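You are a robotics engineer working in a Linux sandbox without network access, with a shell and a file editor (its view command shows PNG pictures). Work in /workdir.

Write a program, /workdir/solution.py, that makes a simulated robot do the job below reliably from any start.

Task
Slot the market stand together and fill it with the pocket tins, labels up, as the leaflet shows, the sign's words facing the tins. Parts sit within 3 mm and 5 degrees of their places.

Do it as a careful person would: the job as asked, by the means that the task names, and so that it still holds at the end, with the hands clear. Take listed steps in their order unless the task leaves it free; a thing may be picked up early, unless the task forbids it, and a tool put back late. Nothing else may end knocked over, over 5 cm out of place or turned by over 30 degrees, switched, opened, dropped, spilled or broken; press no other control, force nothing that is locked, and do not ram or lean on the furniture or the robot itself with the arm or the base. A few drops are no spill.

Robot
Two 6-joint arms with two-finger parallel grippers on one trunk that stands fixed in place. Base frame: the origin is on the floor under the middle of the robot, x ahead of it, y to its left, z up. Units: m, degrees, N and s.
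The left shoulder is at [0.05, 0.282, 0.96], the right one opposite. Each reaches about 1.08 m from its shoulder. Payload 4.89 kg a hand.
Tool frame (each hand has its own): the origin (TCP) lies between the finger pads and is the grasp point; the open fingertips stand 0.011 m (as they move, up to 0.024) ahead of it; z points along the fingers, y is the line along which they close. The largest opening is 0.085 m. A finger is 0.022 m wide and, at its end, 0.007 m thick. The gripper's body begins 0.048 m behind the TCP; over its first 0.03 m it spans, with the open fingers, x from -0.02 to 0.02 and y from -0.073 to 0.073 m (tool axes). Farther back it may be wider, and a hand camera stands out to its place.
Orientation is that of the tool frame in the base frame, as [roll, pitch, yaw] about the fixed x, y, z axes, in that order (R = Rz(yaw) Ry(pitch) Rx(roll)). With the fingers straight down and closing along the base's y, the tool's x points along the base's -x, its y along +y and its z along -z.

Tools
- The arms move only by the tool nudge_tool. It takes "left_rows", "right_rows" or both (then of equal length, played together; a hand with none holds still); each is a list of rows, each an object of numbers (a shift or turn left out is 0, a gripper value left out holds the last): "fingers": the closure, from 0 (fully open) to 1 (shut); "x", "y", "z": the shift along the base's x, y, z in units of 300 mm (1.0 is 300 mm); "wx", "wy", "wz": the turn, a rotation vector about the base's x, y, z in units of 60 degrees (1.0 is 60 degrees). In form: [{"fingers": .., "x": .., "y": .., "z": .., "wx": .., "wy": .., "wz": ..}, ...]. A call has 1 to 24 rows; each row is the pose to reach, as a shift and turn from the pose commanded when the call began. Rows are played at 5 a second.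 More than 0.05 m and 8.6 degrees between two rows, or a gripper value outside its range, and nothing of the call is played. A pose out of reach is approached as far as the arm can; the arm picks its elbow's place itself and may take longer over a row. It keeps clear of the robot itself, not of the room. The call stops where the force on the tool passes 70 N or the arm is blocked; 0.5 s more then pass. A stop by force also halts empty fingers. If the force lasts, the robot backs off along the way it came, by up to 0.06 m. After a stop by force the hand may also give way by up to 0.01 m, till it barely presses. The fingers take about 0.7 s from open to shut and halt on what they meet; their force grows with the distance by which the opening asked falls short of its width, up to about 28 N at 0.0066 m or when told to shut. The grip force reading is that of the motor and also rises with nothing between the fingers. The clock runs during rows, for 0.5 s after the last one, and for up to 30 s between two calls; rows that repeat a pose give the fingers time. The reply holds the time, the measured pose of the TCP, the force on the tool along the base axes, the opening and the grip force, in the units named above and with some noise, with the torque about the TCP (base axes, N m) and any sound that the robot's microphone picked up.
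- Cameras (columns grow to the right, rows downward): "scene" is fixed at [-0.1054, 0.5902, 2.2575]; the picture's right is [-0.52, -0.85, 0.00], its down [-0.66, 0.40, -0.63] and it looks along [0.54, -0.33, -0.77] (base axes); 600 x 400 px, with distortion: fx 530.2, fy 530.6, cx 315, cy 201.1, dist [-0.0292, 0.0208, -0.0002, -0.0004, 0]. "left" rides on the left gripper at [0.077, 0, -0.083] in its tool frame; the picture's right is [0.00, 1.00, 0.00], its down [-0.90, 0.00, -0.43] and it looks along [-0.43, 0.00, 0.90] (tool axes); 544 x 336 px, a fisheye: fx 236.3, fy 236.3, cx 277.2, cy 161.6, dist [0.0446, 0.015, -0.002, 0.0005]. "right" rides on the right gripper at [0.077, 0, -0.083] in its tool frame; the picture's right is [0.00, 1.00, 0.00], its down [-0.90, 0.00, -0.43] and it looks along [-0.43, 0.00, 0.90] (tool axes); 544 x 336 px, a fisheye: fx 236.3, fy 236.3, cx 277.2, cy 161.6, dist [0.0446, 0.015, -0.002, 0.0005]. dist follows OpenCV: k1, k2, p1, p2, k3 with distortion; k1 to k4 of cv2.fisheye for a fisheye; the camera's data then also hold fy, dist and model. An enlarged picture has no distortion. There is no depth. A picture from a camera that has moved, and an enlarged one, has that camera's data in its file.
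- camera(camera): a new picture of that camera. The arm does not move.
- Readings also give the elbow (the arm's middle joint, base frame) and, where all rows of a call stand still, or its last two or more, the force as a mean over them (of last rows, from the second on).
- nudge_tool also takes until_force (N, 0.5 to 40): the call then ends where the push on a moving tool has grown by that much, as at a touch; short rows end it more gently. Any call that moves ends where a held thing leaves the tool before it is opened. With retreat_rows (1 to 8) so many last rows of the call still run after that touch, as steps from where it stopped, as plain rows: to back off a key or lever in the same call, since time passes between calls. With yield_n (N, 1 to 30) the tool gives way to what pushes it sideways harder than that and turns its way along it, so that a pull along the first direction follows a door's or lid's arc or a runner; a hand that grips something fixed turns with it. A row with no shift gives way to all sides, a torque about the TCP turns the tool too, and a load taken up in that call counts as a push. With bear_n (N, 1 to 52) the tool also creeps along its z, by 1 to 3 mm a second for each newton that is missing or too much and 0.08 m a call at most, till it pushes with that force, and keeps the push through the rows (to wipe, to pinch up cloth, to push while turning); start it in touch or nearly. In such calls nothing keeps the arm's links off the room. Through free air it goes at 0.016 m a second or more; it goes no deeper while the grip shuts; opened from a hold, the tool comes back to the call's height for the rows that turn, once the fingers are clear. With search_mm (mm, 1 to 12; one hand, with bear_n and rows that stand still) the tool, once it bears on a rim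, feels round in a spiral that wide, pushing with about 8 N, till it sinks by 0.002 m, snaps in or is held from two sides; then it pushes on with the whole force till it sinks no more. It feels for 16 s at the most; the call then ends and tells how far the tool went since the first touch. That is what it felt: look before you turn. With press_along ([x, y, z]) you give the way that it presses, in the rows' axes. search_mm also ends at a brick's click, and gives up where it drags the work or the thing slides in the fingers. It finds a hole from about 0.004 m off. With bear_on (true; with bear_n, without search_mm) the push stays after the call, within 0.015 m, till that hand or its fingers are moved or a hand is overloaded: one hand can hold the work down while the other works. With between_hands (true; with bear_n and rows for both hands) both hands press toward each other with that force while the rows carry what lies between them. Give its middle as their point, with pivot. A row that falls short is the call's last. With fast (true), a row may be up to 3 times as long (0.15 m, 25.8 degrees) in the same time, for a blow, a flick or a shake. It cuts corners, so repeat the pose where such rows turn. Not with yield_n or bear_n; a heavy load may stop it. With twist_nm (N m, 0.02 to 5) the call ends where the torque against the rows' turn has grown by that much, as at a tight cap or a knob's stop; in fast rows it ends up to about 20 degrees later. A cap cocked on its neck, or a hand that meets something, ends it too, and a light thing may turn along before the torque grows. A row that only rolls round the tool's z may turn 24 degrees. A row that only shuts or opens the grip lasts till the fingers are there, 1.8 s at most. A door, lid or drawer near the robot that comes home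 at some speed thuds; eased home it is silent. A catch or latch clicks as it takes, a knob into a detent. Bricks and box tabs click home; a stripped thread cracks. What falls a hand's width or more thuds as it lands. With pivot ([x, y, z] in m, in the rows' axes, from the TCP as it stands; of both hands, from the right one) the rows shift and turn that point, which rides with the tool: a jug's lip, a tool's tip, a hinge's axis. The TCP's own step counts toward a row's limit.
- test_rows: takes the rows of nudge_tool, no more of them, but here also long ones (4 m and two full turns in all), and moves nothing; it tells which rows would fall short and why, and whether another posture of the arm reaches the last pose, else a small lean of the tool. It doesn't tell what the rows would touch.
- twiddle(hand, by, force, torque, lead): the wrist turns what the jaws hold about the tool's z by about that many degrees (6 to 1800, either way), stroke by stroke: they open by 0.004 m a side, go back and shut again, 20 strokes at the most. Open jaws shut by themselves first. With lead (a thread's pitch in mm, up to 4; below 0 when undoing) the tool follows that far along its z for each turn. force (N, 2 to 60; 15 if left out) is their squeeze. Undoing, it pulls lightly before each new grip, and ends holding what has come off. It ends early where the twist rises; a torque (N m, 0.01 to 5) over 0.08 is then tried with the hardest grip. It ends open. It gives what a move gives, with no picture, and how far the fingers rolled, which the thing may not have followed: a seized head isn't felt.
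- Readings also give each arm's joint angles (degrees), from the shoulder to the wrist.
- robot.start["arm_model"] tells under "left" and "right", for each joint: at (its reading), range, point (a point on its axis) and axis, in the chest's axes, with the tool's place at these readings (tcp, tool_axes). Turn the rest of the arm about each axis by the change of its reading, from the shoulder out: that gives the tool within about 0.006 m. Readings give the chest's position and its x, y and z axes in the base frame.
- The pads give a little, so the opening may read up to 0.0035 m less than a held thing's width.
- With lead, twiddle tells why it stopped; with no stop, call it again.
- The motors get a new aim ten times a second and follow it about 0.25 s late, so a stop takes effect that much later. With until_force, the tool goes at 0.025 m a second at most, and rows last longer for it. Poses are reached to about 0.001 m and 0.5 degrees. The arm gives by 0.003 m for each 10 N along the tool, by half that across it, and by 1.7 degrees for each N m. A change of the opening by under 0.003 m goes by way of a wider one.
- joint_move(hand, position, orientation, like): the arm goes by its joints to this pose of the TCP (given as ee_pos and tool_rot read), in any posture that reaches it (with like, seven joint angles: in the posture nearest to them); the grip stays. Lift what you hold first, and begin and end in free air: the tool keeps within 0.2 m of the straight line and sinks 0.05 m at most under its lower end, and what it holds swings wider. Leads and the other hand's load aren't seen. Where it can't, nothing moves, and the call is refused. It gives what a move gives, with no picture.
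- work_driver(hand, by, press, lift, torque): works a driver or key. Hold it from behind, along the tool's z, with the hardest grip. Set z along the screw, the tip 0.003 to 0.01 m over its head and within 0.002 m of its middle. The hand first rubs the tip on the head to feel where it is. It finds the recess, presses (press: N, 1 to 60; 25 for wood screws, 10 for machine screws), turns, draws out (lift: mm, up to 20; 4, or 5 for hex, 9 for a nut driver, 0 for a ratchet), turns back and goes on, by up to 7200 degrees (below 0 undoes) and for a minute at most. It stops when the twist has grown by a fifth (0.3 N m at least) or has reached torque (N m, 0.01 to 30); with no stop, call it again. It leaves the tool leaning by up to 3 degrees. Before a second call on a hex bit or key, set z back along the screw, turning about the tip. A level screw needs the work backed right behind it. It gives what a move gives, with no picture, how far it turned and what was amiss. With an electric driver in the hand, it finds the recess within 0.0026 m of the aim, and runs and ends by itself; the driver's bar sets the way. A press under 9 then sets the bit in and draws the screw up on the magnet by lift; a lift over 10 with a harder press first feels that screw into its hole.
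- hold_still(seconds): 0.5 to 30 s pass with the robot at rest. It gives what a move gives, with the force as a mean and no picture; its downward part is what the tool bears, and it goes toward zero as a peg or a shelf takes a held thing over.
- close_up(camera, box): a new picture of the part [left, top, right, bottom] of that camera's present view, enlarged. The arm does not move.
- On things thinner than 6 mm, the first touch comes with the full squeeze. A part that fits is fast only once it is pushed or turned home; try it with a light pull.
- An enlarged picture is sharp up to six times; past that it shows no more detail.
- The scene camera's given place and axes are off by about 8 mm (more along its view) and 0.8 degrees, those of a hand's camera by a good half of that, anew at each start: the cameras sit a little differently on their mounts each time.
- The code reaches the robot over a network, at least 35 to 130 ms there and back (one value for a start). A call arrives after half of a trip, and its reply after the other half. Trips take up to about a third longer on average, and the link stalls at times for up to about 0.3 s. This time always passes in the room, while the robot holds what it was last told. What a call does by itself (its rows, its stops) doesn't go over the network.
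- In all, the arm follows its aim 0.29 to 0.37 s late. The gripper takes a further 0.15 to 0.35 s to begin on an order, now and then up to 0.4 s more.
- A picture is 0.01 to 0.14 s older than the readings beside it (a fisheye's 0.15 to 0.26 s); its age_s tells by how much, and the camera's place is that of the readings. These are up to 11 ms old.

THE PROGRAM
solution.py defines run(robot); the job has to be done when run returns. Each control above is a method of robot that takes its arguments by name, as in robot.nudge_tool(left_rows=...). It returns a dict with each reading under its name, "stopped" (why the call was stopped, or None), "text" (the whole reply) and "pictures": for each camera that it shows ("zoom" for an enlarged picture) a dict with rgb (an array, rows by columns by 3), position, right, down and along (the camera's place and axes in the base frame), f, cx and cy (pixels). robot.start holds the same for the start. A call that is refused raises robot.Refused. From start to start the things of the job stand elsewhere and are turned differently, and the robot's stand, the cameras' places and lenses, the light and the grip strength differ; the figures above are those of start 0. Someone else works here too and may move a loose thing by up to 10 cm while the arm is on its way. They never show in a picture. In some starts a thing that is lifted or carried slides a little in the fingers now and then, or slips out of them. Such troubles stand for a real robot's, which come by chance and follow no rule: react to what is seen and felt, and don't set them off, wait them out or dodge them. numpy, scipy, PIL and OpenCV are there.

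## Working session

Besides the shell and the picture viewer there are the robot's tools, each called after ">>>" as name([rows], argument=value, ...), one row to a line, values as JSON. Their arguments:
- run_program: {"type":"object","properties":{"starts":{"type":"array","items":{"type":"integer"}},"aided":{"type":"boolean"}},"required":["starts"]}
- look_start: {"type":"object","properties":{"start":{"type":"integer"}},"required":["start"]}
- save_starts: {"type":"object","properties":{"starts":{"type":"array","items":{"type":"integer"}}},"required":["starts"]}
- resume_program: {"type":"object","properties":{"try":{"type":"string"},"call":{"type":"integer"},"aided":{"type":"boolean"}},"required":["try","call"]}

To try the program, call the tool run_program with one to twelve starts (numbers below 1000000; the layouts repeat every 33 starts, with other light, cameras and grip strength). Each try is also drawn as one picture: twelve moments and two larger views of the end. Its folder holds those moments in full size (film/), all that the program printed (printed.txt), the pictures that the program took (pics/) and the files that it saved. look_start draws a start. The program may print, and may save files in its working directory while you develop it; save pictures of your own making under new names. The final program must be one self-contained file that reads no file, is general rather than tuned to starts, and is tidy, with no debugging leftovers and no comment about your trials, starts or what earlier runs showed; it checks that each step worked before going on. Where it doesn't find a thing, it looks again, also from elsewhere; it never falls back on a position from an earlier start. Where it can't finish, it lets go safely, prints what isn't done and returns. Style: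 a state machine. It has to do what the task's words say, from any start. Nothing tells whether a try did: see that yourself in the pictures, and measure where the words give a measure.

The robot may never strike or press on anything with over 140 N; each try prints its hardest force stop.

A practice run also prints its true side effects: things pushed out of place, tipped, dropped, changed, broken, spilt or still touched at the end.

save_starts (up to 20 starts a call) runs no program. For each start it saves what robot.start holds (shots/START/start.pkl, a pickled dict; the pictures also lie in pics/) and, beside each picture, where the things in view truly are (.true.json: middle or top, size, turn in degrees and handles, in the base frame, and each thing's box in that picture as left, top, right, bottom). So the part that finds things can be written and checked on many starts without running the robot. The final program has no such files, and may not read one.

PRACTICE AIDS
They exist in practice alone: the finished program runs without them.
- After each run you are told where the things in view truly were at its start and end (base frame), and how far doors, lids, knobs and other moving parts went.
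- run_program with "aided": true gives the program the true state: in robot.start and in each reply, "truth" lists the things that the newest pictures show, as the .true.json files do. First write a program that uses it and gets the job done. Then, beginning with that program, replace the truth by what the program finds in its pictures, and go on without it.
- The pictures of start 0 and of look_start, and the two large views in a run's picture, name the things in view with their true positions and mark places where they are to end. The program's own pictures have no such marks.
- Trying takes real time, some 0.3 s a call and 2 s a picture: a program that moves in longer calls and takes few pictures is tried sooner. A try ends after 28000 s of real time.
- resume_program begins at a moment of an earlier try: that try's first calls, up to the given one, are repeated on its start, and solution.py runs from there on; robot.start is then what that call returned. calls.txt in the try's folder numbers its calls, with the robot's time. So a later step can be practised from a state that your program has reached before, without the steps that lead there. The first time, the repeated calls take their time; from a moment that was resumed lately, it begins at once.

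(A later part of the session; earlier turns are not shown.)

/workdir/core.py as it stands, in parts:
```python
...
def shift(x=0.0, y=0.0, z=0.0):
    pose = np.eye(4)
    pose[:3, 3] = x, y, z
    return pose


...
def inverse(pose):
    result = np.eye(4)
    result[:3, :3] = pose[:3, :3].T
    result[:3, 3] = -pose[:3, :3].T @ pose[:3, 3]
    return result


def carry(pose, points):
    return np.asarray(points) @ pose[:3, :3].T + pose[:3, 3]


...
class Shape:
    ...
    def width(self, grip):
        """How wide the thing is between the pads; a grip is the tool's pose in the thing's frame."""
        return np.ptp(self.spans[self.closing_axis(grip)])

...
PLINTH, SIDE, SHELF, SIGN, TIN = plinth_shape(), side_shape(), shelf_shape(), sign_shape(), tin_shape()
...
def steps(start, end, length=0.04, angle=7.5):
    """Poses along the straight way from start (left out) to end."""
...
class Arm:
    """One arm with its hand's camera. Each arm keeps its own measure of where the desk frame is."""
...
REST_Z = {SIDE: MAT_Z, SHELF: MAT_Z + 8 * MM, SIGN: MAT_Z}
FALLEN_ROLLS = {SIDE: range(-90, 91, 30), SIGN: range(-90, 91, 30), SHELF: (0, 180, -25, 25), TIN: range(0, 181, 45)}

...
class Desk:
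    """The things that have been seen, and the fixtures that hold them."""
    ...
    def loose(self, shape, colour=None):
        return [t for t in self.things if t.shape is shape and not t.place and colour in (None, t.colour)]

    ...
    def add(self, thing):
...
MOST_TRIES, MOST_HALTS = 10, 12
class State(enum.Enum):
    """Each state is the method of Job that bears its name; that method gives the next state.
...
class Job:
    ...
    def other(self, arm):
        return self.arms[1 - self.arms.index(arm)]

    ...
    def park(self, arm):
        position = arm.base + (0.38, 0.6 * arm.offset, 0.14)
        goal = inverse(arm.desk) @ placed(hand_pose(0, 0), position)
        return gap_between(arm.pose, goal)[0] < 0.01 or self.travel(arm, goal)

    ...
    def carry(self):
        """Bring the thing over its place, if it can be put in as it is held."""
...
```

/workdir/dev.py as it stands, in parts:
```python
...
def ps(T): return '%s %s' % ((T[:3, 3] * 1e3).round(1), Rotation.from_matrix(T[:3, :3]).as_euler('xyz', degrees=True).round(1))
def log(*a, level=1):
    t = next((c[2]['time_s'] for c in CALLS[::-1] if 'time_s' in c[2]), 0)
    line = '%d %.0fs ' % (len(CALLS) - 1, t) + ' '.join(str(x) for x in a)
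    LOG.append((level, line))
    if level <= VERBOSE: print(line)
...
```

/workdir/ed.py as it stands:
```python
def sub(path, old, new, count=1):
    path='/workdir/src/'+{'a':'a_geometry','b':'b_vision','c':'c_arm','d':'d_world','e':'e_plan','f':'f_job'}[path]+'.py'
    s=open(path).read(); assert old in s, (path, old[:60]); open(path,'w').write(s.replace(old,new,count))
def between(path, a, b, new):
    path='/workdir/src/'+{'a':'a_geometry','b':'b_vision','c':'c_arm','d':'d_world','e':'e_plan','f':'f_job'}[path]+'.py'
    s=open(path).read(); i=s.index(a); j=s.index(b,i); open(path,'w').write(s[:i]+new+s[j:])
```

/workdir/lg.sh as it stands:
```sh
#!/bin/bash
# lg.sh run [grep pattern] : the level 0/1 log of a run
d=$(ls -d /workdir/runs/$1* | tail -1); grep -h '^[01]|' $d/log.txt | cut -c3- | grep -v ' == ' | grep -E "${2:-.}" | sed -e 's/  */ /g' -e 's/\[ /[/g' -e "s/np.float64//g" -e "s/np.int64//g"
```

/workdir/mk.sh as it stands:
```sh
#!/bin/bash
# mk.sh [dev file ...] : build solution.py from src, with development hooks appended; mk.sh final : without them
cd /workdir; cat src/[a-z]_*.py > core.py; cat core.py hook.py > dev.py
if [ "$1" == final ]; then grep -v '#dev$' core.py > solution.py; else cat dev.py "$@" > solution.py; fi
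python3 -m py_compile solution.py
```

View /workdir/pics/m.png

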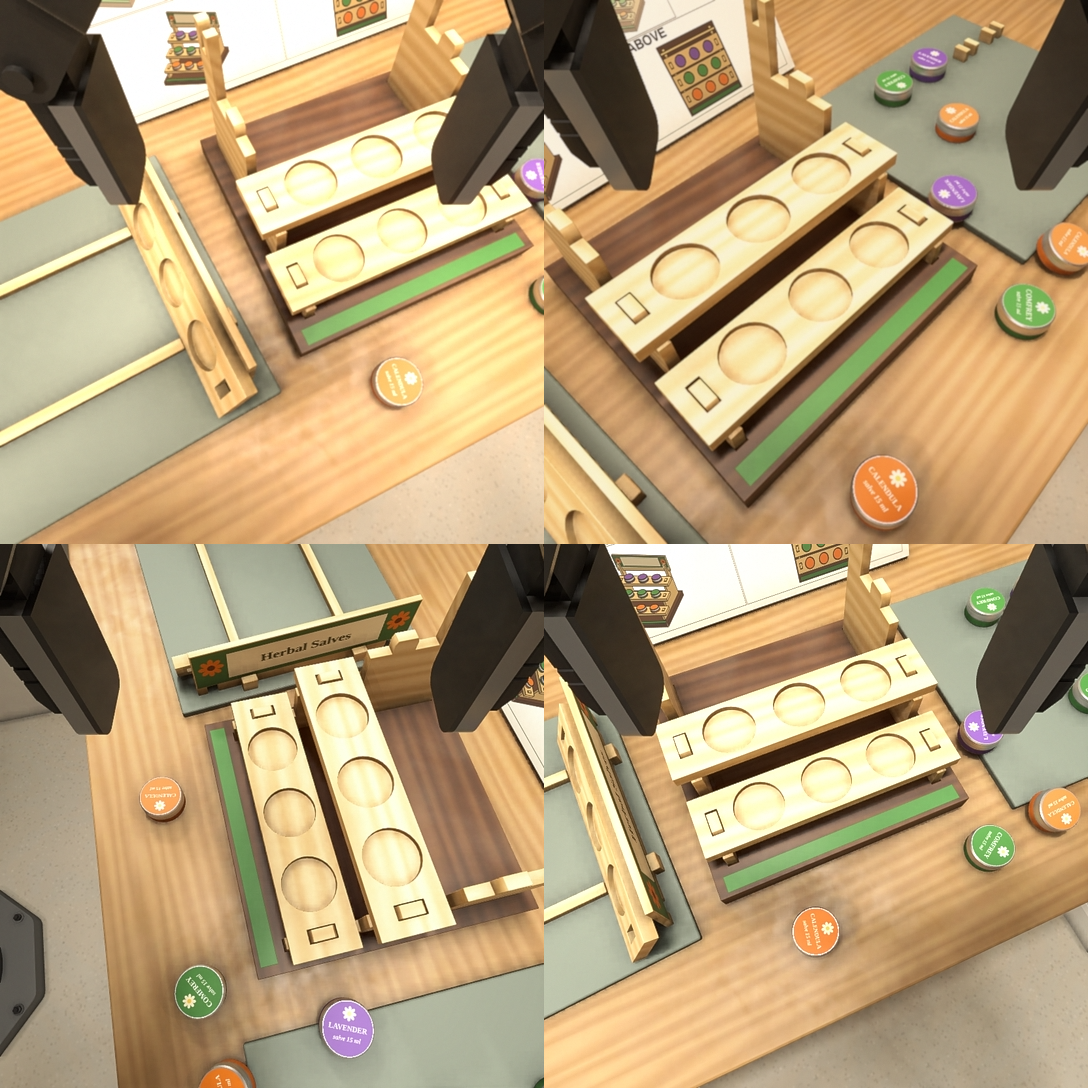

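```bash
cd /workdir && cat > _e.py <<'EOF'
from ed import *
sub('d',"SHELF: (0, 180, -25, 25), TIN","SHELF: range(-150, 181, 30), TIN")
EOF
python3 _e.py
cat > exp12.py <<'EOF'

# let each shelf go once, where its way crosses the sign; no tins, no sign
places_on0 = places_on
def places_on(plinth): return [p for p in places_on0(plinth) if p.shape in (SIDE, SHELF)]
Job.review = lambda self: State.FINISH
Desk.lacks = lambda self, shape, colour=None: sum((t.shape, t.colour) == (shape, colour) for t in self.things) < {SIDE: 2, SHELF: 3, SIGN: 1, TIN: 3}[shape]
Desk.missing = lambda self: {s for s, n in ((SIDE, 2), (SHELF, 3), (SIGN, 1), (TIN, 9)) if sum(t.shape is s for t in self.things) < n}
MORE_SPOTS = []; MOST_TRIES = 5
carry0, play0 = Job.carry, Arm.play
DONE, ARMED, RNG = set(), [], []
def carry_(job):
    if not RNG: RNG.append(np.random.default_rng(int(abs(job.robot.start['left_ee_pos'][0]) * 1e6)))
    if job.place.shape is SHELF and job.place.name not in DONE and job.place.name in WHICH and job.desk.loose(SIGN):
        DONE.add(job.place.name); job.park(job.other(job.arm)); ARMED.append((job, RNG[0].uniform(*RANGE)))
    return carry0(job)
def play_(arm, poses, opening=None, **k):
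    if ARMED and ARMED[0][0].arm is arm and not k:
        job, d = ARMED.pop(); sign = job.desk.loose(SIGN)[0]
        fine = [(i, p) for i, (a, b) in enumerate(zip([arm.target] + poses, poses)) for p in steps(a, b, 0.002, 1)]
        i, at = min(fine, key=lambda e: abs(carry(inverse(sign.pose) @ e[1] @ inverse(job.grip), SHELF.middle)[1] - d))
        play0(arm, poses[:i] + [at] * 2); log('DROP', job.place.name, 'row %d of %d' % (i, len(poses)), ps(inverse(sign.pose) @ arm.pose @ inverse(job.grip)), level=0)
        play0(arm, [at] * 5, job.thing.shape.width(job.grip) + 0.02); play0(arm, [shift(z=0.02) @ p for p in poses[i:i + 3]], 0); play0(arm, [arm.target] * 3, 0)
        return 'the held thing left the tool'
    return play0(arm, poses, opening, **k)
Job.carry, Arm.play = carry_, play_
WHICH, RANGE = ('lowest shelf', 'middle shelf', 'top shelf'), (-0.035, 0.04)
EOF
./mk.sh exp12.py && echo ok; ./lg.sh 040_start538 'shelf|carry' | head -12 | cut -c1-200
```

```text
ok
32 82s found shelf [-14.2 320.4 -5.3] [0. -0. 4.2] 1.00 234
32 82s found shelf [-8.5 242.6 -5.3] [-0. -0. 4.1] 0.87 230
32 82s found shelf [-19.9 398.2 -5.2] [-0. -0.1 4.2] 0.87 208
42 105s carry left side 0.5 [0. 0. 0.] [0. 0. 0.]
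65 151s carry right side 0.2 [0. 0. 0.] [0. 0. 0.]
78 180s lowest shelf cost 8.6 ('left', '[-19.9 398.2 -5.2] [-0. -0.1 4.2]', '[-0. 0. 18.1] [180. 10. 180.]')
87 200s carry lowest shelf 0.6 [0. 0. 0.] [0. 0. 0.]
97 219s middle shelf cost 13.3 ('left', '[-14.2 320.4 -5.3] [0. -0. 4.2]', '[0. -0. 19.1] [-180. 35. -180.]')
105 236s carry middle shelf 1.2 [0. 0. 0.] [0. 0. 0.]
115 255s top shelf cost 27.8 ('right', '[-8.5 242.6 -5.3] [-0. -0. 4.1]', '[-15. 0. 18.3] [180. 45. 180.]')
125 278s carry top shelf 3.5 [0. 0. 0.] [0. 0. 180.]
143 314s carry calendula tin 1 0.1 [0. 0. 0.] [0. 0. 30.]
```

>>> run_program(starts=[550,551,552,553,554,555,556,557,558,559,560,561])

```text
start 550: the program ran to its end; ended at 549 s after 196 calls; force stops 0; side effects: none; picture: runs/042_start550/film.png
truly, at the start (base frame, m): stand plinth middle [0.838, 0.002, 0.751], turned -90.0 degrees; stepped side middle [0.837, -0.368, 0.825], turned -90.0 degrees; stepped side middle [0.837, -0.42, 0.825], turned -90.0 degrees; tin shelf middle [0.828, 0.41, 0.762], turned 4.0 degrees; calendula pocket tin middle [0.655, -0.3, 0.749], turned 90.0 degrees; calendula pocket tin middle [0.841, -0.475, 0.749], turned 40.0 degrees; calendula pocket tin middle [0.913, -0.19, 0.758], turned -16.0 degrees; tin shelf middle [0.834, 0.332, 0.762], turned 4.0 degrees; comfrey pocket tin middle [0.662, -0.209, 0.749], turned -70.0 degrees; comfrey pocket tin middle [0.65, -0.135, 0.749], turned 31.0 degrees; comfrey pocket tin middle [0.913, -0.25, 0.758], turned 84.0 degrees; tin shelf middle [0.839, 0.254, 0.762], turned 4.0 degrees; lavender pocket tin middle [0.654, 0.049, 0.749], turned -123.0 degrees; lavender pocket tin middle [0.747, -0.181, 0.758], turned 2.0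 degrees; lavender pocket tin middle [0.759, -0.313, 0.758], turned -100.0 degrees; green sign middle [0.844, 0.184, 0.78], turned 4.0 degrees
truly, at the end (base frame, m): stand plinth middle [0.838, 0.002, 0.751], turned -90.0 degrees; stepped side middle [0.844, 0.1, 0.824], turned -90.0 degrees; stepped side middle [0.844, -0.096, 0.824], turned -90.0 degrees; tin shelf middle [0.773, 0.002, 0.787], turned -90.0 degrees; calendula pocket tin middle [0.655, -0.3, 0.749], turned 90.0 degrees; calendula pocket tin middle [0.841, -0.475, 0.749], turned 40.0 degrees; calendula pocket tin middle [0.913, -0.19, 0.758], turned -16.0 degrees; tin shelf middle [0.832, 0.002, 0.817], turned 90.0 degrees; comfrey pocket tin middle [0.662, -0.209, 0.749], turned -70.0 degrees; comfrey pocket tin middle [0.65, -0.135, 0.749], turned 31.0 degrees; comfrey pocket tin middle [0.913, -0.25, 0.758], turned 84.0 degrees; tin shelf middle [0.889, 0.002, 0.847], turned 90.0 degrees; lavender pocket tin middle [0.627, 0.045, 0.749], turned -129.0 degrees; lavender pocket tin middle [0.747, -0.181, 0.758], turned 2.0 degrees; lavender pocket tin middle [0.759, -0.313, 0.758], turned -100.0 degrees; green sign middle [0.845, 0.184, 0.78], turned 4.0 degrees
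90 209s DROP lowest shelf row 18 of 32 [-179.8  -17.5   79.9] [  3.4 -10.1 -57.5]
123 302s DROP middle shelf row 11 of 24 [-103.6  -22.7   98.6] [  0.1   0.  -63.1]
156 402s DROP top shelf row 13 of 27 [-104.   -29.8  115.6] [  0.    0.  -57.7]
The stand is assembled and filled.
196 549s cpu 267 s

start 551: the program ran to its end; ended at 500 s after 194 calls; force stops 0; side effects: none; picture: runs/042_start551/film.png
truly, at the start (base frame, m): stand plinth middle [0.838, 0.002, 0.751], turned -90.0 degrees; stepped side middle [0.837, -0.368, 0.825], turned -90.0 degrees; stepped side middle [0.837, -0.42, 0.825], turned -90.0 degrees; tin shelf middle [0.823, 0.408, 0.762], turned -5.0 degrees; calendula pocket tin middle [0.736, -0.165, 0.758], turned -24.0 degrees; calendula pocket tin middle [0.644, -0.185, 0.749], turned 4.0 degrees; calendula pocket tin middle [0.666, -0.019, 0.749], turned 128.0 degrees; tin shelf middle [0.816, 0.33, 0.762], turned -5.0 degrees; comfrey pocket tin middle [0.739, -0.298, 0.758], turned 111.0 degrees; comfrey pocket tin middle [0.744, -0.508, 0.749], turned -175.0 degrees; comfrey pocket tin middle [0.913, -0.25, 0.758], turned 84.0 degrees; tin shelf middle [0.809, 0.252, 0.762], turned -5.0 degrees; lavender pocket tin middle [0.817, -0.231, 0.758], turned 159.0 degrees; lavender pocket tin middle [0.652, -0.359, 0.749], turned 21.0 degrees; lavender pocket tin middle [0.913, -0.31, 0.758], turned -176.0 degrees; green sign middle [0.803, 0.183, 0.78], turned -5.0 degrees
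truly, at the end (base frame, m): stand plinth middle [0.838, 0.002, 0.751], turned -90.0 degrees; stepped side middle [0.845, 0.1, 0.824], turned -90.0 degrees; stepped side middle [0.845, -0.096, 0.824], turned -90.0 degrees; tin shelf middle [0.774, 0.002, 0.787], turned -90.0 degrees; calendula pocket tin middle [0.736, -0.165, 0.758], turned -24.0 degrees; calendula pocket tin middle [0.644, -0.185, 0.749], turned 4.0 degrees; calendula pocket tin middle [0.666, -0.019, 0.749], turned 128.0 degrees; tin shelf middle [0.832, 0.002, 0.817], turned 90.0 degrees; comfrey pocket tin middle [0.739, -0.298, 0.758], turned 111.0 degrees; comfrey pocket tin middle [0.744, -0.508, 0.749], turned -175.0 degrees; comfrey pocket tin middle [0.913, -0.25, 0.758], turned 84.0 degrees; tin shelf middle [0.89, 0.002, 0.847], turned -90.0 degrees; lavender pocket tin middle [0.817, -0.231, 0.758], turned 159.0 degrees; lavender pocket tin middle [0.652, -0.359, 0.749], turned 21.0 degrees; lavender pocket tin middle [0.913, -0.31, 0.758], turned -176.0 degrees; green sign middle [0.803, 0.183, 0.78], turned -5.0 degrees
87 201s DROP lowest shelf row 11 of 22 [-52.5 -26.6 108.7] [ -0.1  -0.5 -56.4]
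119 292s DROP middle shelf row 10 of 23 [-63.9 -14.4  97.8] [ -0.1  -0.2 -51.2]
152 390s DROP top shelf row 6 of 24 [-62.   40.4  90.4] [ -0.2  -0.2 -16.4]
The stand is assembled and filled.
194 500s cpu 175 s

start 552: the program ran to its end; ended at 776 s after 204 calls; force stops 0; side effects: none; picture: runs/042_start552/film.png
truly, at the start (base frame, m): stand plinth middle [0.888, 0.002, 0.751], turned -90.0 degrees; stepped side middle [0.887, -0.368, 0.825], turned -90.0 degrees; stepped side middle [0.887, -0.42, 0.825], turned -90.0 degrees; tin shelf middle [0.854, 0.4, 0.762], turned 6.0 degrees; calendula pocket tin middle [0.883, -0.25, 0.758], turned -90.0 degrees; calendula pocket tin middle [0.702, -0.374, 0.749], turned 78.0 degrees; calendula pocket tin middle [0.963, -0.19, 0.758], turned -16.0 degrees; tin shelf middle [0.862, 0.323, 0.762], turned 6.0 degrees; comfrey pocket tin middle [0.85, -0.179, 0.758], turned -89.0 degrees; comfrey pocket tin middle [0.805, -0.27, 0.758], turned 50.0 degrees; comfrey pocket tin middle [0.963, -0.25, 0.758], turned 84.0 degrees; tin shelf middle [0.871, 0.245, 0.762], turned 6.0 degrees; lavender pocket tin middle [0.741, -0.216, 0.756], turned 90.0 degrees; lavender pocket tin middle [0.693, -0.142, 0.749], turned -51.0 degrees; lavender pocket tin middle [0.963, -0.31, 0.758], turned -176.0 degrees; green sign middle [0.879, 0.176, 0.78], turned 6.0 degrees
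truly, at the end (base frame, m): stand plinth middle [0.888, 0.002, 0.751], turned -90.0 degrees; stepped side middle [0.895, 0.1, 0.824], turned -90.0 degrees; stepped side middle [0.894, -0.096, 0.824], turned -90.0 degrees; tin shelf middle [0.881, 0.001, 0.817], turned -90.0 degrees; calendula pocket tin middle [0.883, -0.25, 0.758], turned -90.0 degrees; calendula pocket tin middle [0.702, -0.374, 0.749], turned 78.0 degrees; calendula pocket tin middle [0.963, -0.19, 0.758], turned -16.0 degrees; tin shelf middle [0.823, 0.002, 0.787], turned -90.0 degrees; comfrey pocket tin middle [0.85, -0.179, 0.758], turned -89.0 degrees; comfrey pocket tin middle [0.805, -0.27, 0.758], turned 50.0 degrees; comfrey pocket tin middle [0.963, -0.25, 0.758], turned 84.0 degrees; tin shelf middle [0.814, 0.227, 0.762], turned 4.0 degrees; lavender pocket tin middle [0.74, -0.216, 0.756], turned 90.0 degrees; lavender pocket tin middle [0.693, -0.142, 0.749], turned -51.0 degrees; lavender pocket tin middle [0.963, -0.31, 0.758], turned -176.0 degrees; green sign middle [0.88, 0.173, 0.78], turned 6.0 degrees
87 212s DROP lowest shelf row 11 of 22 [-87.6  -6.  106.5] [  0.3  -0.1 -63.8]
144 477s DROP middle shelf row 5 of 20 [-98.2  11.6  95.8] [  0.5  -0.1 -49. ]
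180 552s DROP top shelf row 12 of 28 [-103.     3.2  107.3] [  0.5   0.1 -46.5]
Not done: top shelf
204 776s cpu 453 s

start 553: the program ran to its end; ended at 444 s after 128 calls; force stops 0; side effects: none; picture: runs/042_start553/film.png
truly, at the start (base frame, m): stand plinth middle [0.838, 0.002, 0.751], turned -90.0 degrees; stepped side middle [0.837, -0.368, 0.825], turned -90.0 degrees; stepped side middle [0.837, -0.42, 0.825], turned -90.0 degrees; tin shelf middle [0.834, 0.409, 0.762], turned -4.0 degrees; calendula pocket tin middle [0.813, -0.236, 0.758], turned -11.0 degrees; calendula pocket tin middle [0.648, 0.027, 0.749], turned -54.0 degrees; calendula pocket tin middle [0.913, -0.19, 0.758], turned -16.0 degrees; tin shelf middle [0.829, 0.331, 0.762], turned -4.0 degrees; comfrey pocket tin middle [0.753, -0.19, 0.758], turned 10.0 degrees; comfrey pocket tin middle [0.69, -0.339, 0.756], turned -119.0 degrees; comfrey pocket tin middle [0.913, -0.25, 0.758], turned 84.0 degrees; tin shelf middle [0.824, 0.254, 0.762], turned -4.0 degrees; lavender pocket tin middle [0.661, -0.27, 0.749], turned 168.0 degrees; lavender pocket tin middle [0.775, -0.315, 0.758], turned -2.0 degrees; lavender pocket tin middle [0.667, -0.134, 0.749], turned -100.0 degrees; green sign middle [0.819, 0.184, 0.78], turned -4.0 degrees
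truly, at the end (base frame, m): stand plinth middle [0.838, 0.002, 0.751], turned -90.0 degrees; stepped side middle [0.844, 0.099, 0.824], turned -90.0 degrees; stepped side middle [0.846, -0.096, 0.824], turned -90.0 degrees; tin shelf middle [0.663, 0.225, 0.755], turned -5.0 degrees; calendula pocket tin middle [0.813, -0.236, 0.758], turned -11.0 degrees; calendula pocket tin middle [0.648, 0.027, 0.749], turned -54.0 degrees; calendula pocket tin middle [0.913, -0.19, 0.758], turned -16.0 degrees; tin shelf middle [0.829, 0.331, 0.762], turned -4.0 degrees; comfrey pocket tin middle [0.753, -0.19, 0.758], turned 10.0 degrees; comfrey pocket tin middle [0.69, -0.339, 0.756], turned -119.0 degrees; comfrey pocket tin middle [0.913, -0.25, 0.758], turned 84.0 degrees; tin shelf middle [0.676, -0.083, 0.765], turned 31.0 degrees; lavender pocket tin middle [0.661, -0.27, 0.749], turned 168.0 degrees; lavender pocket tin middle [0.775, -0.315, 0.758], turned -2.0 degrees; lavender pocket tin middle [0.667, -0.134, 0.749], turned -100.0 degrees; green sign middle [0.819, 0.182, 0.78], turned -4.0 degrees
88 218s DROP lowest shelf row 13 of 32 [-146.1   32.6   78.2] [  1.1 -18.6 -18.6]
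Not done: lowest shelf, middle shelf, top shelf
128 444s cpu 258 s

start 554: the program ran to its end; ended at 481 s after 192 calls; force stops 0; side effects: none; picture: runs/042_start554/film.png
truly, at the start (base frame, m): stand plinth middle [0.838, 0.002, 0.751], turned -90.0 degrees; stepped side middle [0.837, -0.368, 0.825], turned -90.0 degrees; stepped side middle [0.837, -0.42, 0.825], turned -90.0 degrees; tin shelf middle [0.84, 0.394, 0.762], turned -2.0 degrees; calendula pocket tin middle [0.645, -0.28, 0.749], turned -146.0 degrees; calendula pocket tin middle [0.652, -0.355, 0.749], turned 41.0 degrees; calendula pocket tin middle [0.913, -0.19, 0.758], turned -16.0 degrees; tin shelf middle [0.837, 0.316, 0.762], turned -2.0 degrees; comfrey pocket tin middle [0.651, -0.053, 0.749], turned 39.0 degrees; comfrey pocket tin middle [0.822, -0.191, 0.758], turned 155.0 degrees; comfrey pocket tin middle [0.913, -0.25, 0.758], turned 84.0 degrees; tin shelf middle [0.834, 0.238, 0.762], turned -2.0 degrees; lavender pocket tin middle [0.663, -0.142, 0.749], turned 105.0 degrees; lavender pocket tin middle [0.765, -0.261, 0.758], turned -156.0 degrees; lavender pocket tin middle [1.013, -0.263, 0.749], turned -22.0 degrees; green sign middle [0.831, 0.168, 0.78], turned -2.0 degrees
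truly, at the end (base frame, m): stand plinth middle [0.838, 0.002, 0.751], turned -90.0 degrees; stepped side middle [0.845, 0.1, 0.824], turned -90.0 degrees; stepped side middle [0.845, -0.096, 0.824], turned -90.0 degrees; tin shelf middle [0.774, 0.002, 0.787], turned -90.0 degrees; calendula pocket tin middle [0.645, -0.28, 0.749], turned -146.0 degrees; calendula pocket tin middle [0.652, -0.355, 0.749], turned 41.0 degrees; calendula pocket tin middle [0.913, -0.192, 0.758], turned -16.0 degrees; tin shelf middle [0.832, 0.001, 0.817], turned -90.0 degrees; comfrey pocket tin middle [0.651, -0.053, 0.749], turned 39.0 degrees; comfrey pocket tin middle [0.822, -0.192, 0.758], turned 155.0 degrees; comfrey pocket tin middle [0.913, -0.252, 0.758], turned 84.0 degrees; tin shelf middle [0.891, 0.002, 0.847], turned -90.0 degrees; lavender pocket tin middle [0.663, -0.142, 0.749], turned 105.0 degrees; lavender pocket tin middle [0.765, -0.262, 0.758], turned -156.0 degrees; lavender pocket tin middle [1.013, -0.263, 0.749], turned -22.0 degrees; green sign middle [0.831, 0.168, 0.78], turned -2.0 degrees
102 235s DROP lowest shelf row 12 of 22 [-82.8 -33.6 105.2] [  0.1  -0.2 -63.6]
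135 330s DROP middle shelf row 10 of 24 [-96.1  20.4  93.5] [  0.1   0.  -45.5]
167 423s DROP top shelf row 10 of 26 [-107.5   13.8  102.1] [  0.4   0.1 -36.8]
The stand is assembled and filled.
192 481s cpu 175 s

start 555: the program ran to its end; ended at 436 s after 181 calls; force stops 0; side effects: none; picture: runs/042_start555/film.png
truly, at the start (base frame, m): stand plinth middle [0.888, 0.002, 0.751], turned -90.0 degrees; stepped side middle [0.887, -0.368, 0.825], turned -90.0 degrees; stepped side middle [0.887, -0.42, 0.825], turned -90.0 degrees; tin shelf middle [0.854, 0.408, 0.762], turned 4.0 degrees; calendula pocket tin middle [0.702, -0.279, 0.749], turned 59.0 degrees; calendula pocket tin middle [0.778, -0.205, 0.758], turned 15.0 degrees; calendula pocket tin middle [0.963, -0.19, 0.758], turned -16.0 degrees; tin shelf middle [0.86, 0.33, 0.762], turned 4.0 degrees; comfrey pocket tin middle [0.741, -0.389, 0.756], turned -49.0 degrees; comfrey pocket tin middle [0.707, -0.148, 0.749], turned 53.0 degrees; comfrey pocket tin middle [0.963, -0.25, 0.758], turned 84.0 degrees; tin shelf middle [0.866, 0.252, 0.762], turned 4.0 degrees; lavender pocket tin middle [0.883, -0.19, 0.758], turned 110.0 degrees; lavender pocket tin middle [0.691, 0.043, 0.749], turned 92.0 degrees; lavender pocket tin middle [0.963, -0.31, 0.758], turned -176.0 degrees; green sign middle [0.871, 0.182, 0.78], turned 4.0 degrees
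truly, at the end (base frame, m): stand plinth middle [0.888, 0.002, 0.751], turned -90.0 degrees; stepped side middle [0.896, 0.1, 0.824], turned -90.0 degrees; stepped side middle [0.895, -0.096, 0.824], turned -90.0 degrees; tin shelf middle [0.825, 0.002, 0.787], turned -90.0 degrees; calendula pocket tin middle [0.702, -0.279, 0.749], turned 59.0 degrees; calendula pocket tin middle [0.778, -0.205, 0.758], turned 15.0 degrees; calendula pocket tin middle [0.963, -0.19, 0.758], turned -16.0 degrees; tin shelf middle [0.883, 0.001, 0.817], turned -90.0 degrees; comfrey pocket tin middle [0.741, -0.389, 0.756], turned -49.0 degrees; comfrey pocket tin middle [0.707, -0.148, 0.749], turned 53.0 degrees; comfrey pocket tin middle [0.963, -0.25, 0.758], turned 84.0 degrees; tin shelf middle [0.941, 0.001, 0.847], turned -90.0 degrees; lavender pocket tin middle [0.883, -0.19, 0.758], turned 110.0 degrees; lavender pocket tin middle [0.691, 0.043, 0.749], turned 92.0 degrees; lavender pocket tin middle [0.963, -0.31, 0.758], turned -176.0 degrees; green sign middle [0.871, 0.183, 0.78], turned 4.0 degrees
92 205s DROP lowest shelf row 19 of 32 [-166.5  -28.    79.9] [  3.4  -8.9 -61.4]
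124 295s DROP middle shelf row 12 of 24 [-94.  -31.2 101.5] [ -0.3   0.1 -66.4]
156 386s DROP top shelf row 10 of 27 [-104.8   23.   100. ] [  0.4  -0.  -34.1]
The stand is assembled and filled.
181 436s cpu 161 s

start 556: the program ran to its end; ended at 499 s after 203 calls; force stops 0; side effects: none; picture: runs/042_start556/film.png
truly, at the start (base frame, m): stand plinth middle [0.888, 0.002, 0.751], turned -90.0 degrees; stepped side middle [0.87, -0.376, 0.825], turned -97.0 degrees; stepped side middle [0.864, -0.427, 0.825], turned -97.0 degrees; tin shelf middle [0.887, 0.387, 0.762], turned -3.0 degrees; calendula pocket tin middle [0.882, -0.258, 0.758], turned -97.0 degrees; calendula pocket tin middle [0.728, -0.287, 0.755], turned 26.0 degrees; calendula pocket tin middle [0.969, -0.209, 0.758], turned -23.0 degrees; tin shelf middle [0.882, 0.309, 0.762], turned -3.0 degrees; comfrey pocket tin middle [0.707, 0.055, 0.749], turned -37.0 degrees; comfrey pocket tin middle [0.712, -0.366, 0.754], turned -150.0 degrees; comfrey pocket tin middle [0.88, -0.197, 0.758], turned 159.0 degrees; tin shelf middle [0.878, 0.231, 0.762], turned -3.0 degrees; lavender pocket tin middle [0.806, -0.214, 0.758], turned -103.0 degrees; lavender pocket tin middle [0.749, -0.186, 0.757], turned 83.0 degrees; lavender pocket tin middle [0.953, -0.328, 0.758], turned 177.0 degrees; green sign middle [0.874, 0.161, 0.78], turned -3.0 degrees
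truly, at the end (base frame, m): stand plinth middle [0.888, 0.002, 0.751], turned -90.0 degrees; stepped side middle [0.895, -0.096, 0.824], turned -90.0 degrees; stepped side middle [0.896, 0.1, 0.824], turned -90.0 degrees; tin shelf middle [0.825, 0.002, 0.787], turned 90.0 degrees; calendula pocket tin middle [0.882, -0.258, 0.758], turned -97.0 degrees; calendula pocket tin middle [0.728, -0.287, 0.755], turned 26.0 degrees; calendula pocket tin middle [0.969, -0.209, 0.758], turned -23.0 degrees; tin shelf middle [0.882, 0.002, 0.817], turned -90.0 degrees; comfrey pocket tin middle [0.707, 0.055, 0.749], turned -37.0 degrees; comfrey pocket tin middle [0.712, -0.366, 0.754], turned -150.0 degrees; comfrey pocket tin middle [0.88, -0.197, 0.758], turned 159.0 degrees; tin shelf middle [0.941, 0.002, 0.847], turned 90.0 degrees; lavender pocket tin middle [0.806, -0.214, 0.758], turned -103.0 degrees; lavender pocket tin middle [0.749, -0.186, 0.757], turned 83.0 degrees; lavender pocket tin middle [0.953, -0.328, 0.758], turned 177.0 degrees; green sign middle [0.874, 0.162, 0.78], turned -3.0 degrees
95 210s DROP lowest shelf row 17 of 32 [-157.    -7.3   80.1] [  3.3 -12.4 -42.5]
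129 306s DROP middle shelf row 10 of 24 [-91.2  16.3  96.2] [  0.    0.  -45.9]
164 401s DROP top shelf row 10 of 26 [-103.8   16.4  101. ] [  0.2   0.1 -33.4]
The stand is assembled and filled.
203 499s cpu 178 s

start 557: the program ran to its end; ended at 1256 s after 296 calls; force stops 0; side effects: stand shelf1 on the floor; picture: runs/042_start557/film.png
truly, at the start (base frame, m): stand plinth middle [0.838, 0.002, 0.751], turned -90.0 degrees; stepped side middle [0.837, -0.368, 0.825], turned -90.0 degrees; stepped side middle [0.837, -0.42, 0.825], turned -90.0 degrees; tin shelf middle [0.803, 0.411, 0.762], turned 8.0 degrees; calendula pocket tin middle [0.815, -0.197, 0.758], turned -136.0 degrees; calendula pocket tin middle [0.663, -0.332, 0.749], turned -164.0 degrees; calendula pocket tin middle [0.913, -0.19, 0.758], turned -16.0 degrees; tin shelf middle [0.813, 0.334, 0.762], turned 8.0 degrees; comfrey pocket tin middle [0.659, -0.001, 0.749], turned -66.0 degrees; comfrey pocket tin middle [0.833, -0.31, 0.758], turned 47.0 degrees; comfrey pocket tin middle [0.913, -0.25, 0.758], turned 84.0 degrees; tin shelf middle [0.824, 0.257, 0.762], turned 8.0 degrees; lavender pocket tin middle [0.666, -0.133, 0.749], turned 153.0 degrees; lavender pocket tin middle [0.75, -0.322, 0.758], turned -122.0 degrees; lavender pocket tin middle [1.012, -0.32, 0.749], turned 47.0 degrees; green sign middle [0.833, 0.187, 0.78], turned 8.0 degrees
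truly, at the end (base frame, m): stand plinth middle [0.838, 0.002, 0.751], turned -90.0 degrees; stepped side middle [0.845, 0.1, 0.824], turned -90.0 degrees; stepped side middle [0.845, -0.096, 0.824], turned -90.0 degrees; tin shelf middle [0.832, 0.001, 0.817], turned -90.0 degrees; calendula pocket tin middle [0.815, -0.197, 0.758], turned -136.0 degrees; calendula pocket tin middle [0.663, -0.332, 0.749], turned -164.0 degrees; calendula pocket tin middle [0.913, -0.19, 0.758], turned -16.0 degrees; tin shelf middle [0.235, 0.089, 0.046], turned -107.0 degrees; comfrey pocket tin middle [0.659, -0.001, 0.749], turned -66.0 degrees; comfrey pocket tin middle [0.833, -0.31, 0.758], turned 47.0 degrees; comfrey pocket tin middle [0.913, -0.25, 0.758], turned 84.0 degrees; tin shelf middle [0.831, 0.152, 0.805], turned 18.0 degrees; lavender pocket tin middle [0.666, -0.133, 0.749], turned 153.0 degrees; lavender pocket tin middle [0.75, -0.322, 0.758], turned -122.0 degrees; lavender pocket tin middle [1.012, -0.32, 0.749], turned 47.0 degrees; green sign middle [0.833, 0.185, 0.78], turned 8.0 degrees
87 196s DROP lowest shelf row 10 of 22 [-79.3  20.2 107. ] [ -0.1  -0.  -55.9]
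130 344s DROP middle shelf row 10 of 24 [-91.1  13.3  94.1] [  0.   -0.4 -55.2]
251 750s DROP top shelf row 5 of 19 [-8.9 -4.7 97.7] [ 0.2 -0.1 29. ]
Not done: top shelf
296 1256s cpu 1167 s

start 558: the program ran to its end; ended at 483 s after 189 calls; force stops 0; side effects: none; picture: runs/042_start558/film.png
truly, at the start (base frame, m): stand plinth middle [0.665, -0.52, 0.751], turned -135.0 degrees; stepped side middle [0.402, -0.781, 0.825], turned -135.0 degrees; stepped side middle [0.366, -0.818, 0.825], turned -135.0 degrees; tin shelf middle [0.936, -0.224, 0.762], turned -46.0 degrees; calendula pocket tin middle [0.483, -0.695, 0.758], turned -135.0 degrees; calendula pocket tin middle [0.374, -0.684, 0.758], turned -165.0 degrees; calendula pocket tin middle [0.582, -0.709, 0.758], turned -61.0 degrees; tin shelf middle [0.88, -0.278, 0.762], turned -46.0 degrees; comfrey pocket tin middle [0.469, -0.596, 0.758], turned -35.0 degrees; comfrey pocket tin middle [0.384, -0.535, 0.749], turned -157.0 degrees; comfrey pocket tin middle [0.54, -0.752, 0.758], turned 39.0 degrees; tin shelf middle [0.824, -0.332, 0.762], turned -46.0 degrees; lavender pocket tin middle [0.481, -0.469, 0.749], turned -30.0 degrees; lavender pocket tin middle [0.426, -0.639, 0.758], turned 102.0 degrees; lavender pocket tin middle [0.497, -0.794, 0.758], turned 139.0 degrees; green sign middle [0.773, -0.381, 0.78], turned -46.0 degrees
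truly, at the end (base frame, m): stand plinth middle [0.665, -0.52, 0.751], turned -135.0 degrees; stepped side middle [0.739, -0.456, 0.824], turned -135.0 degrees; stepped side middle [0.6, -0.595, 0.824], turned -135.0 degrees; tin shelf middle [0.619, -0.475, 0.787], turned 45.0 degrees; calendula pocket tin middle [0.483, -0.695, 0.758], turned -135.0 degrees; calendula pocket tin middle [0.374, -0.684, 0.758], turned -165.0 degrees; calendula pocket tin middle [0.582, -0.709, 0.758], turned -61.0 degrees; tin shelf middle [0.66, -0.516, 0.817], turned 45.0 degrees; comfrey pocket tin middle [0.469, -0.596, 0.758], turned -35.0 degrees; comfrey pocket tin middle [0.384, -0.535, 0.749], turned -157.0 degrees; comfrey pocket tin middle [0.539, -0.752, 0.758], turned 39.0 degrees; tin shelf middle [0.701, -0.557, 0.847], turned 45.0 degrees; lavender pocket tin middle [0.481, -0.469, 0.749], turned -30.0 degrees; lavender pocket tin middle [0.426, -0.639, 0.758], turned 102.0 degrees; lavender pocket tin middle [0.497, -0.794, 0.758], turned 139.0 degrees; green sign middle [0.774, -0.38, 0.78], turned -46.0 degrees
88 214s DROP lowest shelf row 11 of 21 [-23.8 -14.6 105.7] [-0.1 -0.1 54.5]
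121 306s DROP middle shelf row 6 of 24 [-28.3  29.5  87. ] [-0.2 -0.5 26.6]
155 401s DROP top shelf row 3 of 22 [-3.8 21.3 87. ] [-0.3 -0.5 18.3]
The stand is assembled and filled.
189 483s cpu 187 s

start 559: the program ran to its end; ended at 446 s after 182 calls; force stops 0; side effects: none; picture: runs/042_start559/film.png
truly, at the start (base frame, m): stand plinth middle [0.838, 0.002, 0.751], turned -90.0 degrees; stepped side middle [0.837, -0.368, 0.825], turned -90.0 degrees; stepped side middle [0.837, -0.42, 0.825], turned -90.0 degrees; tin shelf middle [0.808, 0.405, 0.762], turned 7.0 degrees; calendula pocket tin middle [0.833, -0.25, 0.758], turned -90.0 degrees; calendula pocket tin middle [0.645, -0.185, 0.749], turned -110.0 degrees; calendula pocket tin middle [0.913, -0.19, 0.758], turned -16.0 degrees; tin shelf middle [0.818, 0.327, 0.762], turned 7.0 degrees; comfrey pocket tin middle [0.649, -0.27, 0.749], turned -113.0 degrees; comfrey pocket tin middle [0.833, -0.31, 0.758], turned 47.0 degrees; comfrey pocket tin middle [0.913, -0.25, 0.758], turned 84.0 degrees; tin shelf middle [0.828, 0.25, 0.762], turned 7.0 degrees; lavender pocket tin middle [0.753, -0.196, 0.758], turned 95.0 degrees; lavender pocket tin middle [0.765, -0.307, 0.758], turned 72.0 degrees; lavender pocket tin middle [0.691, -0.338, 0.756], turned -160.0 degrees; green sign middle [0.837, 0.18, 0.78], turned 7.0 degrees
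truly, at the end (base frame, m): stand plinth middle [0.838, 0.002, 0.751], turned -90.0 degrees; stepped side middle [0.846, 0.1, 0.824], turned -90.0 degrees; stepped side middle [0.845, -0.097, 0.824], turned -90.0 degrees; tin shelf middle [0.774, 0.002, 0.787], turned -90.0 degrees; calendula pocket tin middle [0.833, -0.25, 0.758], turned -90.0 degrees; calendula pocket tin middle [0.645, -0.185, 0.749], turned -110.0 degrees; calendula pocket tin middle [0.913, -0.19, 0.758], turned -16.0 degrees; tin shelf middle [0.833, 0.002, 0.817], turned -90.0 degrees; comfrey pocket tin middle [0.649, -0.27, 0.749], turned -113.0 degrees; comfrey pocket tin middle [0.833, -0.31, 0.758], turned 47.0 degrees; comfrey pocket tin middle [0.913, -0.25, 0.758], turned 84.0 degrees; tin shelf middle [0.891, 0.001, 0.847], turned 90.0 degrees; lavender pocket tin middle [0.753, -0.196, 0.758], turned 95.0 degrees; lavender pocket tin middle [0.765, -0.307, 0.758], turned 72.0 degrees; lavender pocket tin middle [0.691, -0.338, 0.756], turned -160.0 degrees; green sign middle [0.837, 0.181, 0.78], turned 7.0 degrees
87 197s DROP lowest shelf row 18 of 32 [-179.6   -4.4   79.8] [  3.4  -9.9 -61. ]
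123 292s DROP middle shelf row 9 of 24 [-85.6  24.8  94.4] [  0.   -0.  -50.5]
155 385s DROP top shelf row 14 of 27 [-101.6  -22.2  116.7] [  0.4   0.2 -60.8]
The stand is assembled and filled.
182 446s cpu 161 s

start 560: the program ran to its end; ended at 910 s after 259 calls; force stops 0; side effects: none; picture: runs/042_start560/film.png
truly, at the start (base frame, m): stand plinth middle [0.888, -0.048, 0.751], turned -90.0 degrees; stepped side middle [0.898, -0.408, 0.825], turned -88.0 degrees; stepped side middle [0.9, -0.46, 0.825], turned -88.0 degrees; tin shelf middle [0.873, 0.36, 0.762], turned 0.0 degrees; calendula pocket tin middle [0.717, -0.342, 0.749], turned 155.0 degrees; calendula pocket tin middle [0.71, -0.199, 0.749], turned 93.0 degrees; calendula pocket tin middle [0.723, -0.1, 0.749], turned -106.0 degrees; tin shelf middle [0.874, 0.282, 0.762], turned 0.0 degrees; comfrey pocket tin middle [0.709, -0.274, 0.749], turned 88.0 degrees; comfrey pocket tin middle [0.888, -0.261, 0.758], turned 97.0 degrees; comfrey pocket tin middle [0.969, -0.287, 0.758], turned 86.0 degrees; tin shelf middle [0.874, 0.204, 0.762], turned 0.0 degrees; lavender pocket tin middle [0.784, -0.208, 0.758], turned 95.0 degrees; lavender pocket tin middle [0.838, -0.327, 0.758], turned 9.0 degrees; lavender pocket tin middle [0.972, -0.347, 0.758], turned -174.0 degrees; green sign middle [0.875, 0.134, 0.78], turned 0.0 degrees
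truly, at the end (base frame, m): stand plinth middle [0.888, -0.048, 0.751], turned -90.0 degrees; stepped side middle [0.896, 0.05, 0.824], turned -90.0 degrees; stepped side middle [0.896, -0.146, 0.824], turned -90.0 degrees; tin shelf middle [0.675, 0.085, 0.75], turned -29.0 degrees; calendula pocket tin middle [0.717, -0.342, 0.749], turned 155.0 degrees; calendula pocket tin middle [0.71, -0.199, 0.749], turned 93.0 degrees; calendula pocket tin middle [0.723, -0.1, 0.749], turned -106.0 degrees; tin shelf middle [0.824, -0.048, 0.787], turned -90.0 degrees; comfrey pocket tin middle [0.709, -0.274, 0.749], turned 88.0 degrees; comfrey pocket tin middle [0.888, -0.26, 0.758], turned 97.0 degrees; comfrey pocket tin middle [0.969, -0.286, 0.758], turned 86.0 degrees; tin shelf middle [0.883, -0.049, 0.817], turned 90.0 degrees; lavender pocket tin middle [0.783, -0.208, 0.758], turned 95.0 degrees; lavender pocket tin middle [0.837, -0.326, 0.758], turned 9.0 degrees; lavender pocket tin middle [0.971, -0.345, 0.758], turned -174.0 degrees; green sign middle [0.875, 0.134, 0.78], turned 0.0 degrees
136 312s DROP lowest shelf row 15 of 31 [-160.6    8.2   79.6] [  1.3  -7.3 -40. ]
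170 407s DROP middle shelf row 9 of 25 [-71.7 -11.7 109.3] [  0.1  -0.3 -41.7]
225 608s DROP top shelf row 0 of 16 [-197.6  -45.9   79.4] [-174.5   -8.9  -31.8]
Not done: top shelf
259 910s cpu 599 s

start 561: the program ran to its end; ended at 472 s after 177 calls; force stops 0; side effects: none; picture: runs/042_start561/film.png
truly, at the start (base frame, m): stand plinth middle [0.838, 0.002, 0.751], turned -90.0 degrees; stepped side middle [0.837, -0.368, 0.825], turned -90.0 degrees; stepped side middle [0.837, -0.42, 0.825], turned -90.0 degrees; tin shelf middle [0.831, 0.391, 0.762], turned -2.0 degrees; calendula pocket tin middle [0.659, -0.327, 0.749], turned 8.0 degrees; calendula pocket tin middle [0.65, -0.254, 0.749], turned -79.0 degrees; calendula pocket tin middle [0.913, -0.19, 0.758], turned -16.0 degrees; tin shelf middle [0.827, 0.313, 0.762], turned -2.0 degrees; comfrey pocket tin middle [0.729, -0.168, 0.758], turned 1.0 degrees; comfrey pocket tin middle [0.808, -0.184, 0.758], turned 25.0 degrees; comfrey pocket tin middle [0.913, -0.25, 0.758], turned 84.0 degrees; tin shelf middle [0.824, 0.235, 0.762], turned -2.0 degrees; lavender pocket tin middle [0.661, 0.027, 0.749], turned -20.0 degrees; lavender pocket tin middle [0.759, -0.297, 0.758], turned 113.0 degrees; lavender pocket tin middle [0.913, -0.31, 0.758], turned -176.0 degrees; green sign middle [0.821, 0.165, 0.78], turned -2.0 degrees
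truly, at the end (base frame, m): stand plinth middle [0.838, 0.002, 0.751], turned -90.0 degrees; stepped side middle [0.846, 0.1, 0.824], turned -90.0 degrees; stepped side middle [0.844, -0.096, 0.824], turned -90.0 degrees; tin shelf middle [0.774, 0.002, 0.787], turned -91.0 degrees; calendula pocket tin middle [0.659, -0.327, 0.749], turned 8.0 degrees; calendula pocket tin middle [0.65, -0.254, 0.749], turned -79.0 degrees; calendula pocket tin middle [0.913, -0.19, 0.758], turned -16.0 degrees; tin shelf middle [0.832, 0.001, 0.817], turned 90.0 degrees; comfrey pocket tin middle [0.729, -0.168, 0.758], turned 1.0 degrees; comfrey pocket tin middle [0.808, -0.184, 0.758], turned 25.0 degrees; comfrey pocket tin middle [0.913, -0.25, 0.758], turned 84.0 degrees; tin shelf middle [0.89, 0.002, 0.847], turned -90.0 degrees; lavender pocket tin middle [0.661, 0.027, 0.749], turned -20.0 degrees; lavender pocket tin middle [0.759, -0.297, 0.758], turned 113.0 degrees; lavender pocket tin middle [0.913, -0.31, 0.758], turned -176.0 degrees; green sign middle [0.821, 0.165, 0.78], turned -2.0 degrees
88 206s DROP lowest shelf row 16 of 32 [-152.5    2.    79.9] [  3.2 -13.  -41.6]
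120 297s DROP middle shelf row 12 of 24 [-95.  -18.   99.8] [  0.1   0.  -59. ]
153 396s DROP top shelf row 13 of 26 [-84.4 -26.7 116.1] [  0.3   0.  -53.8]
The stand is assembled and filled.
177 472s cpu 230 s
```

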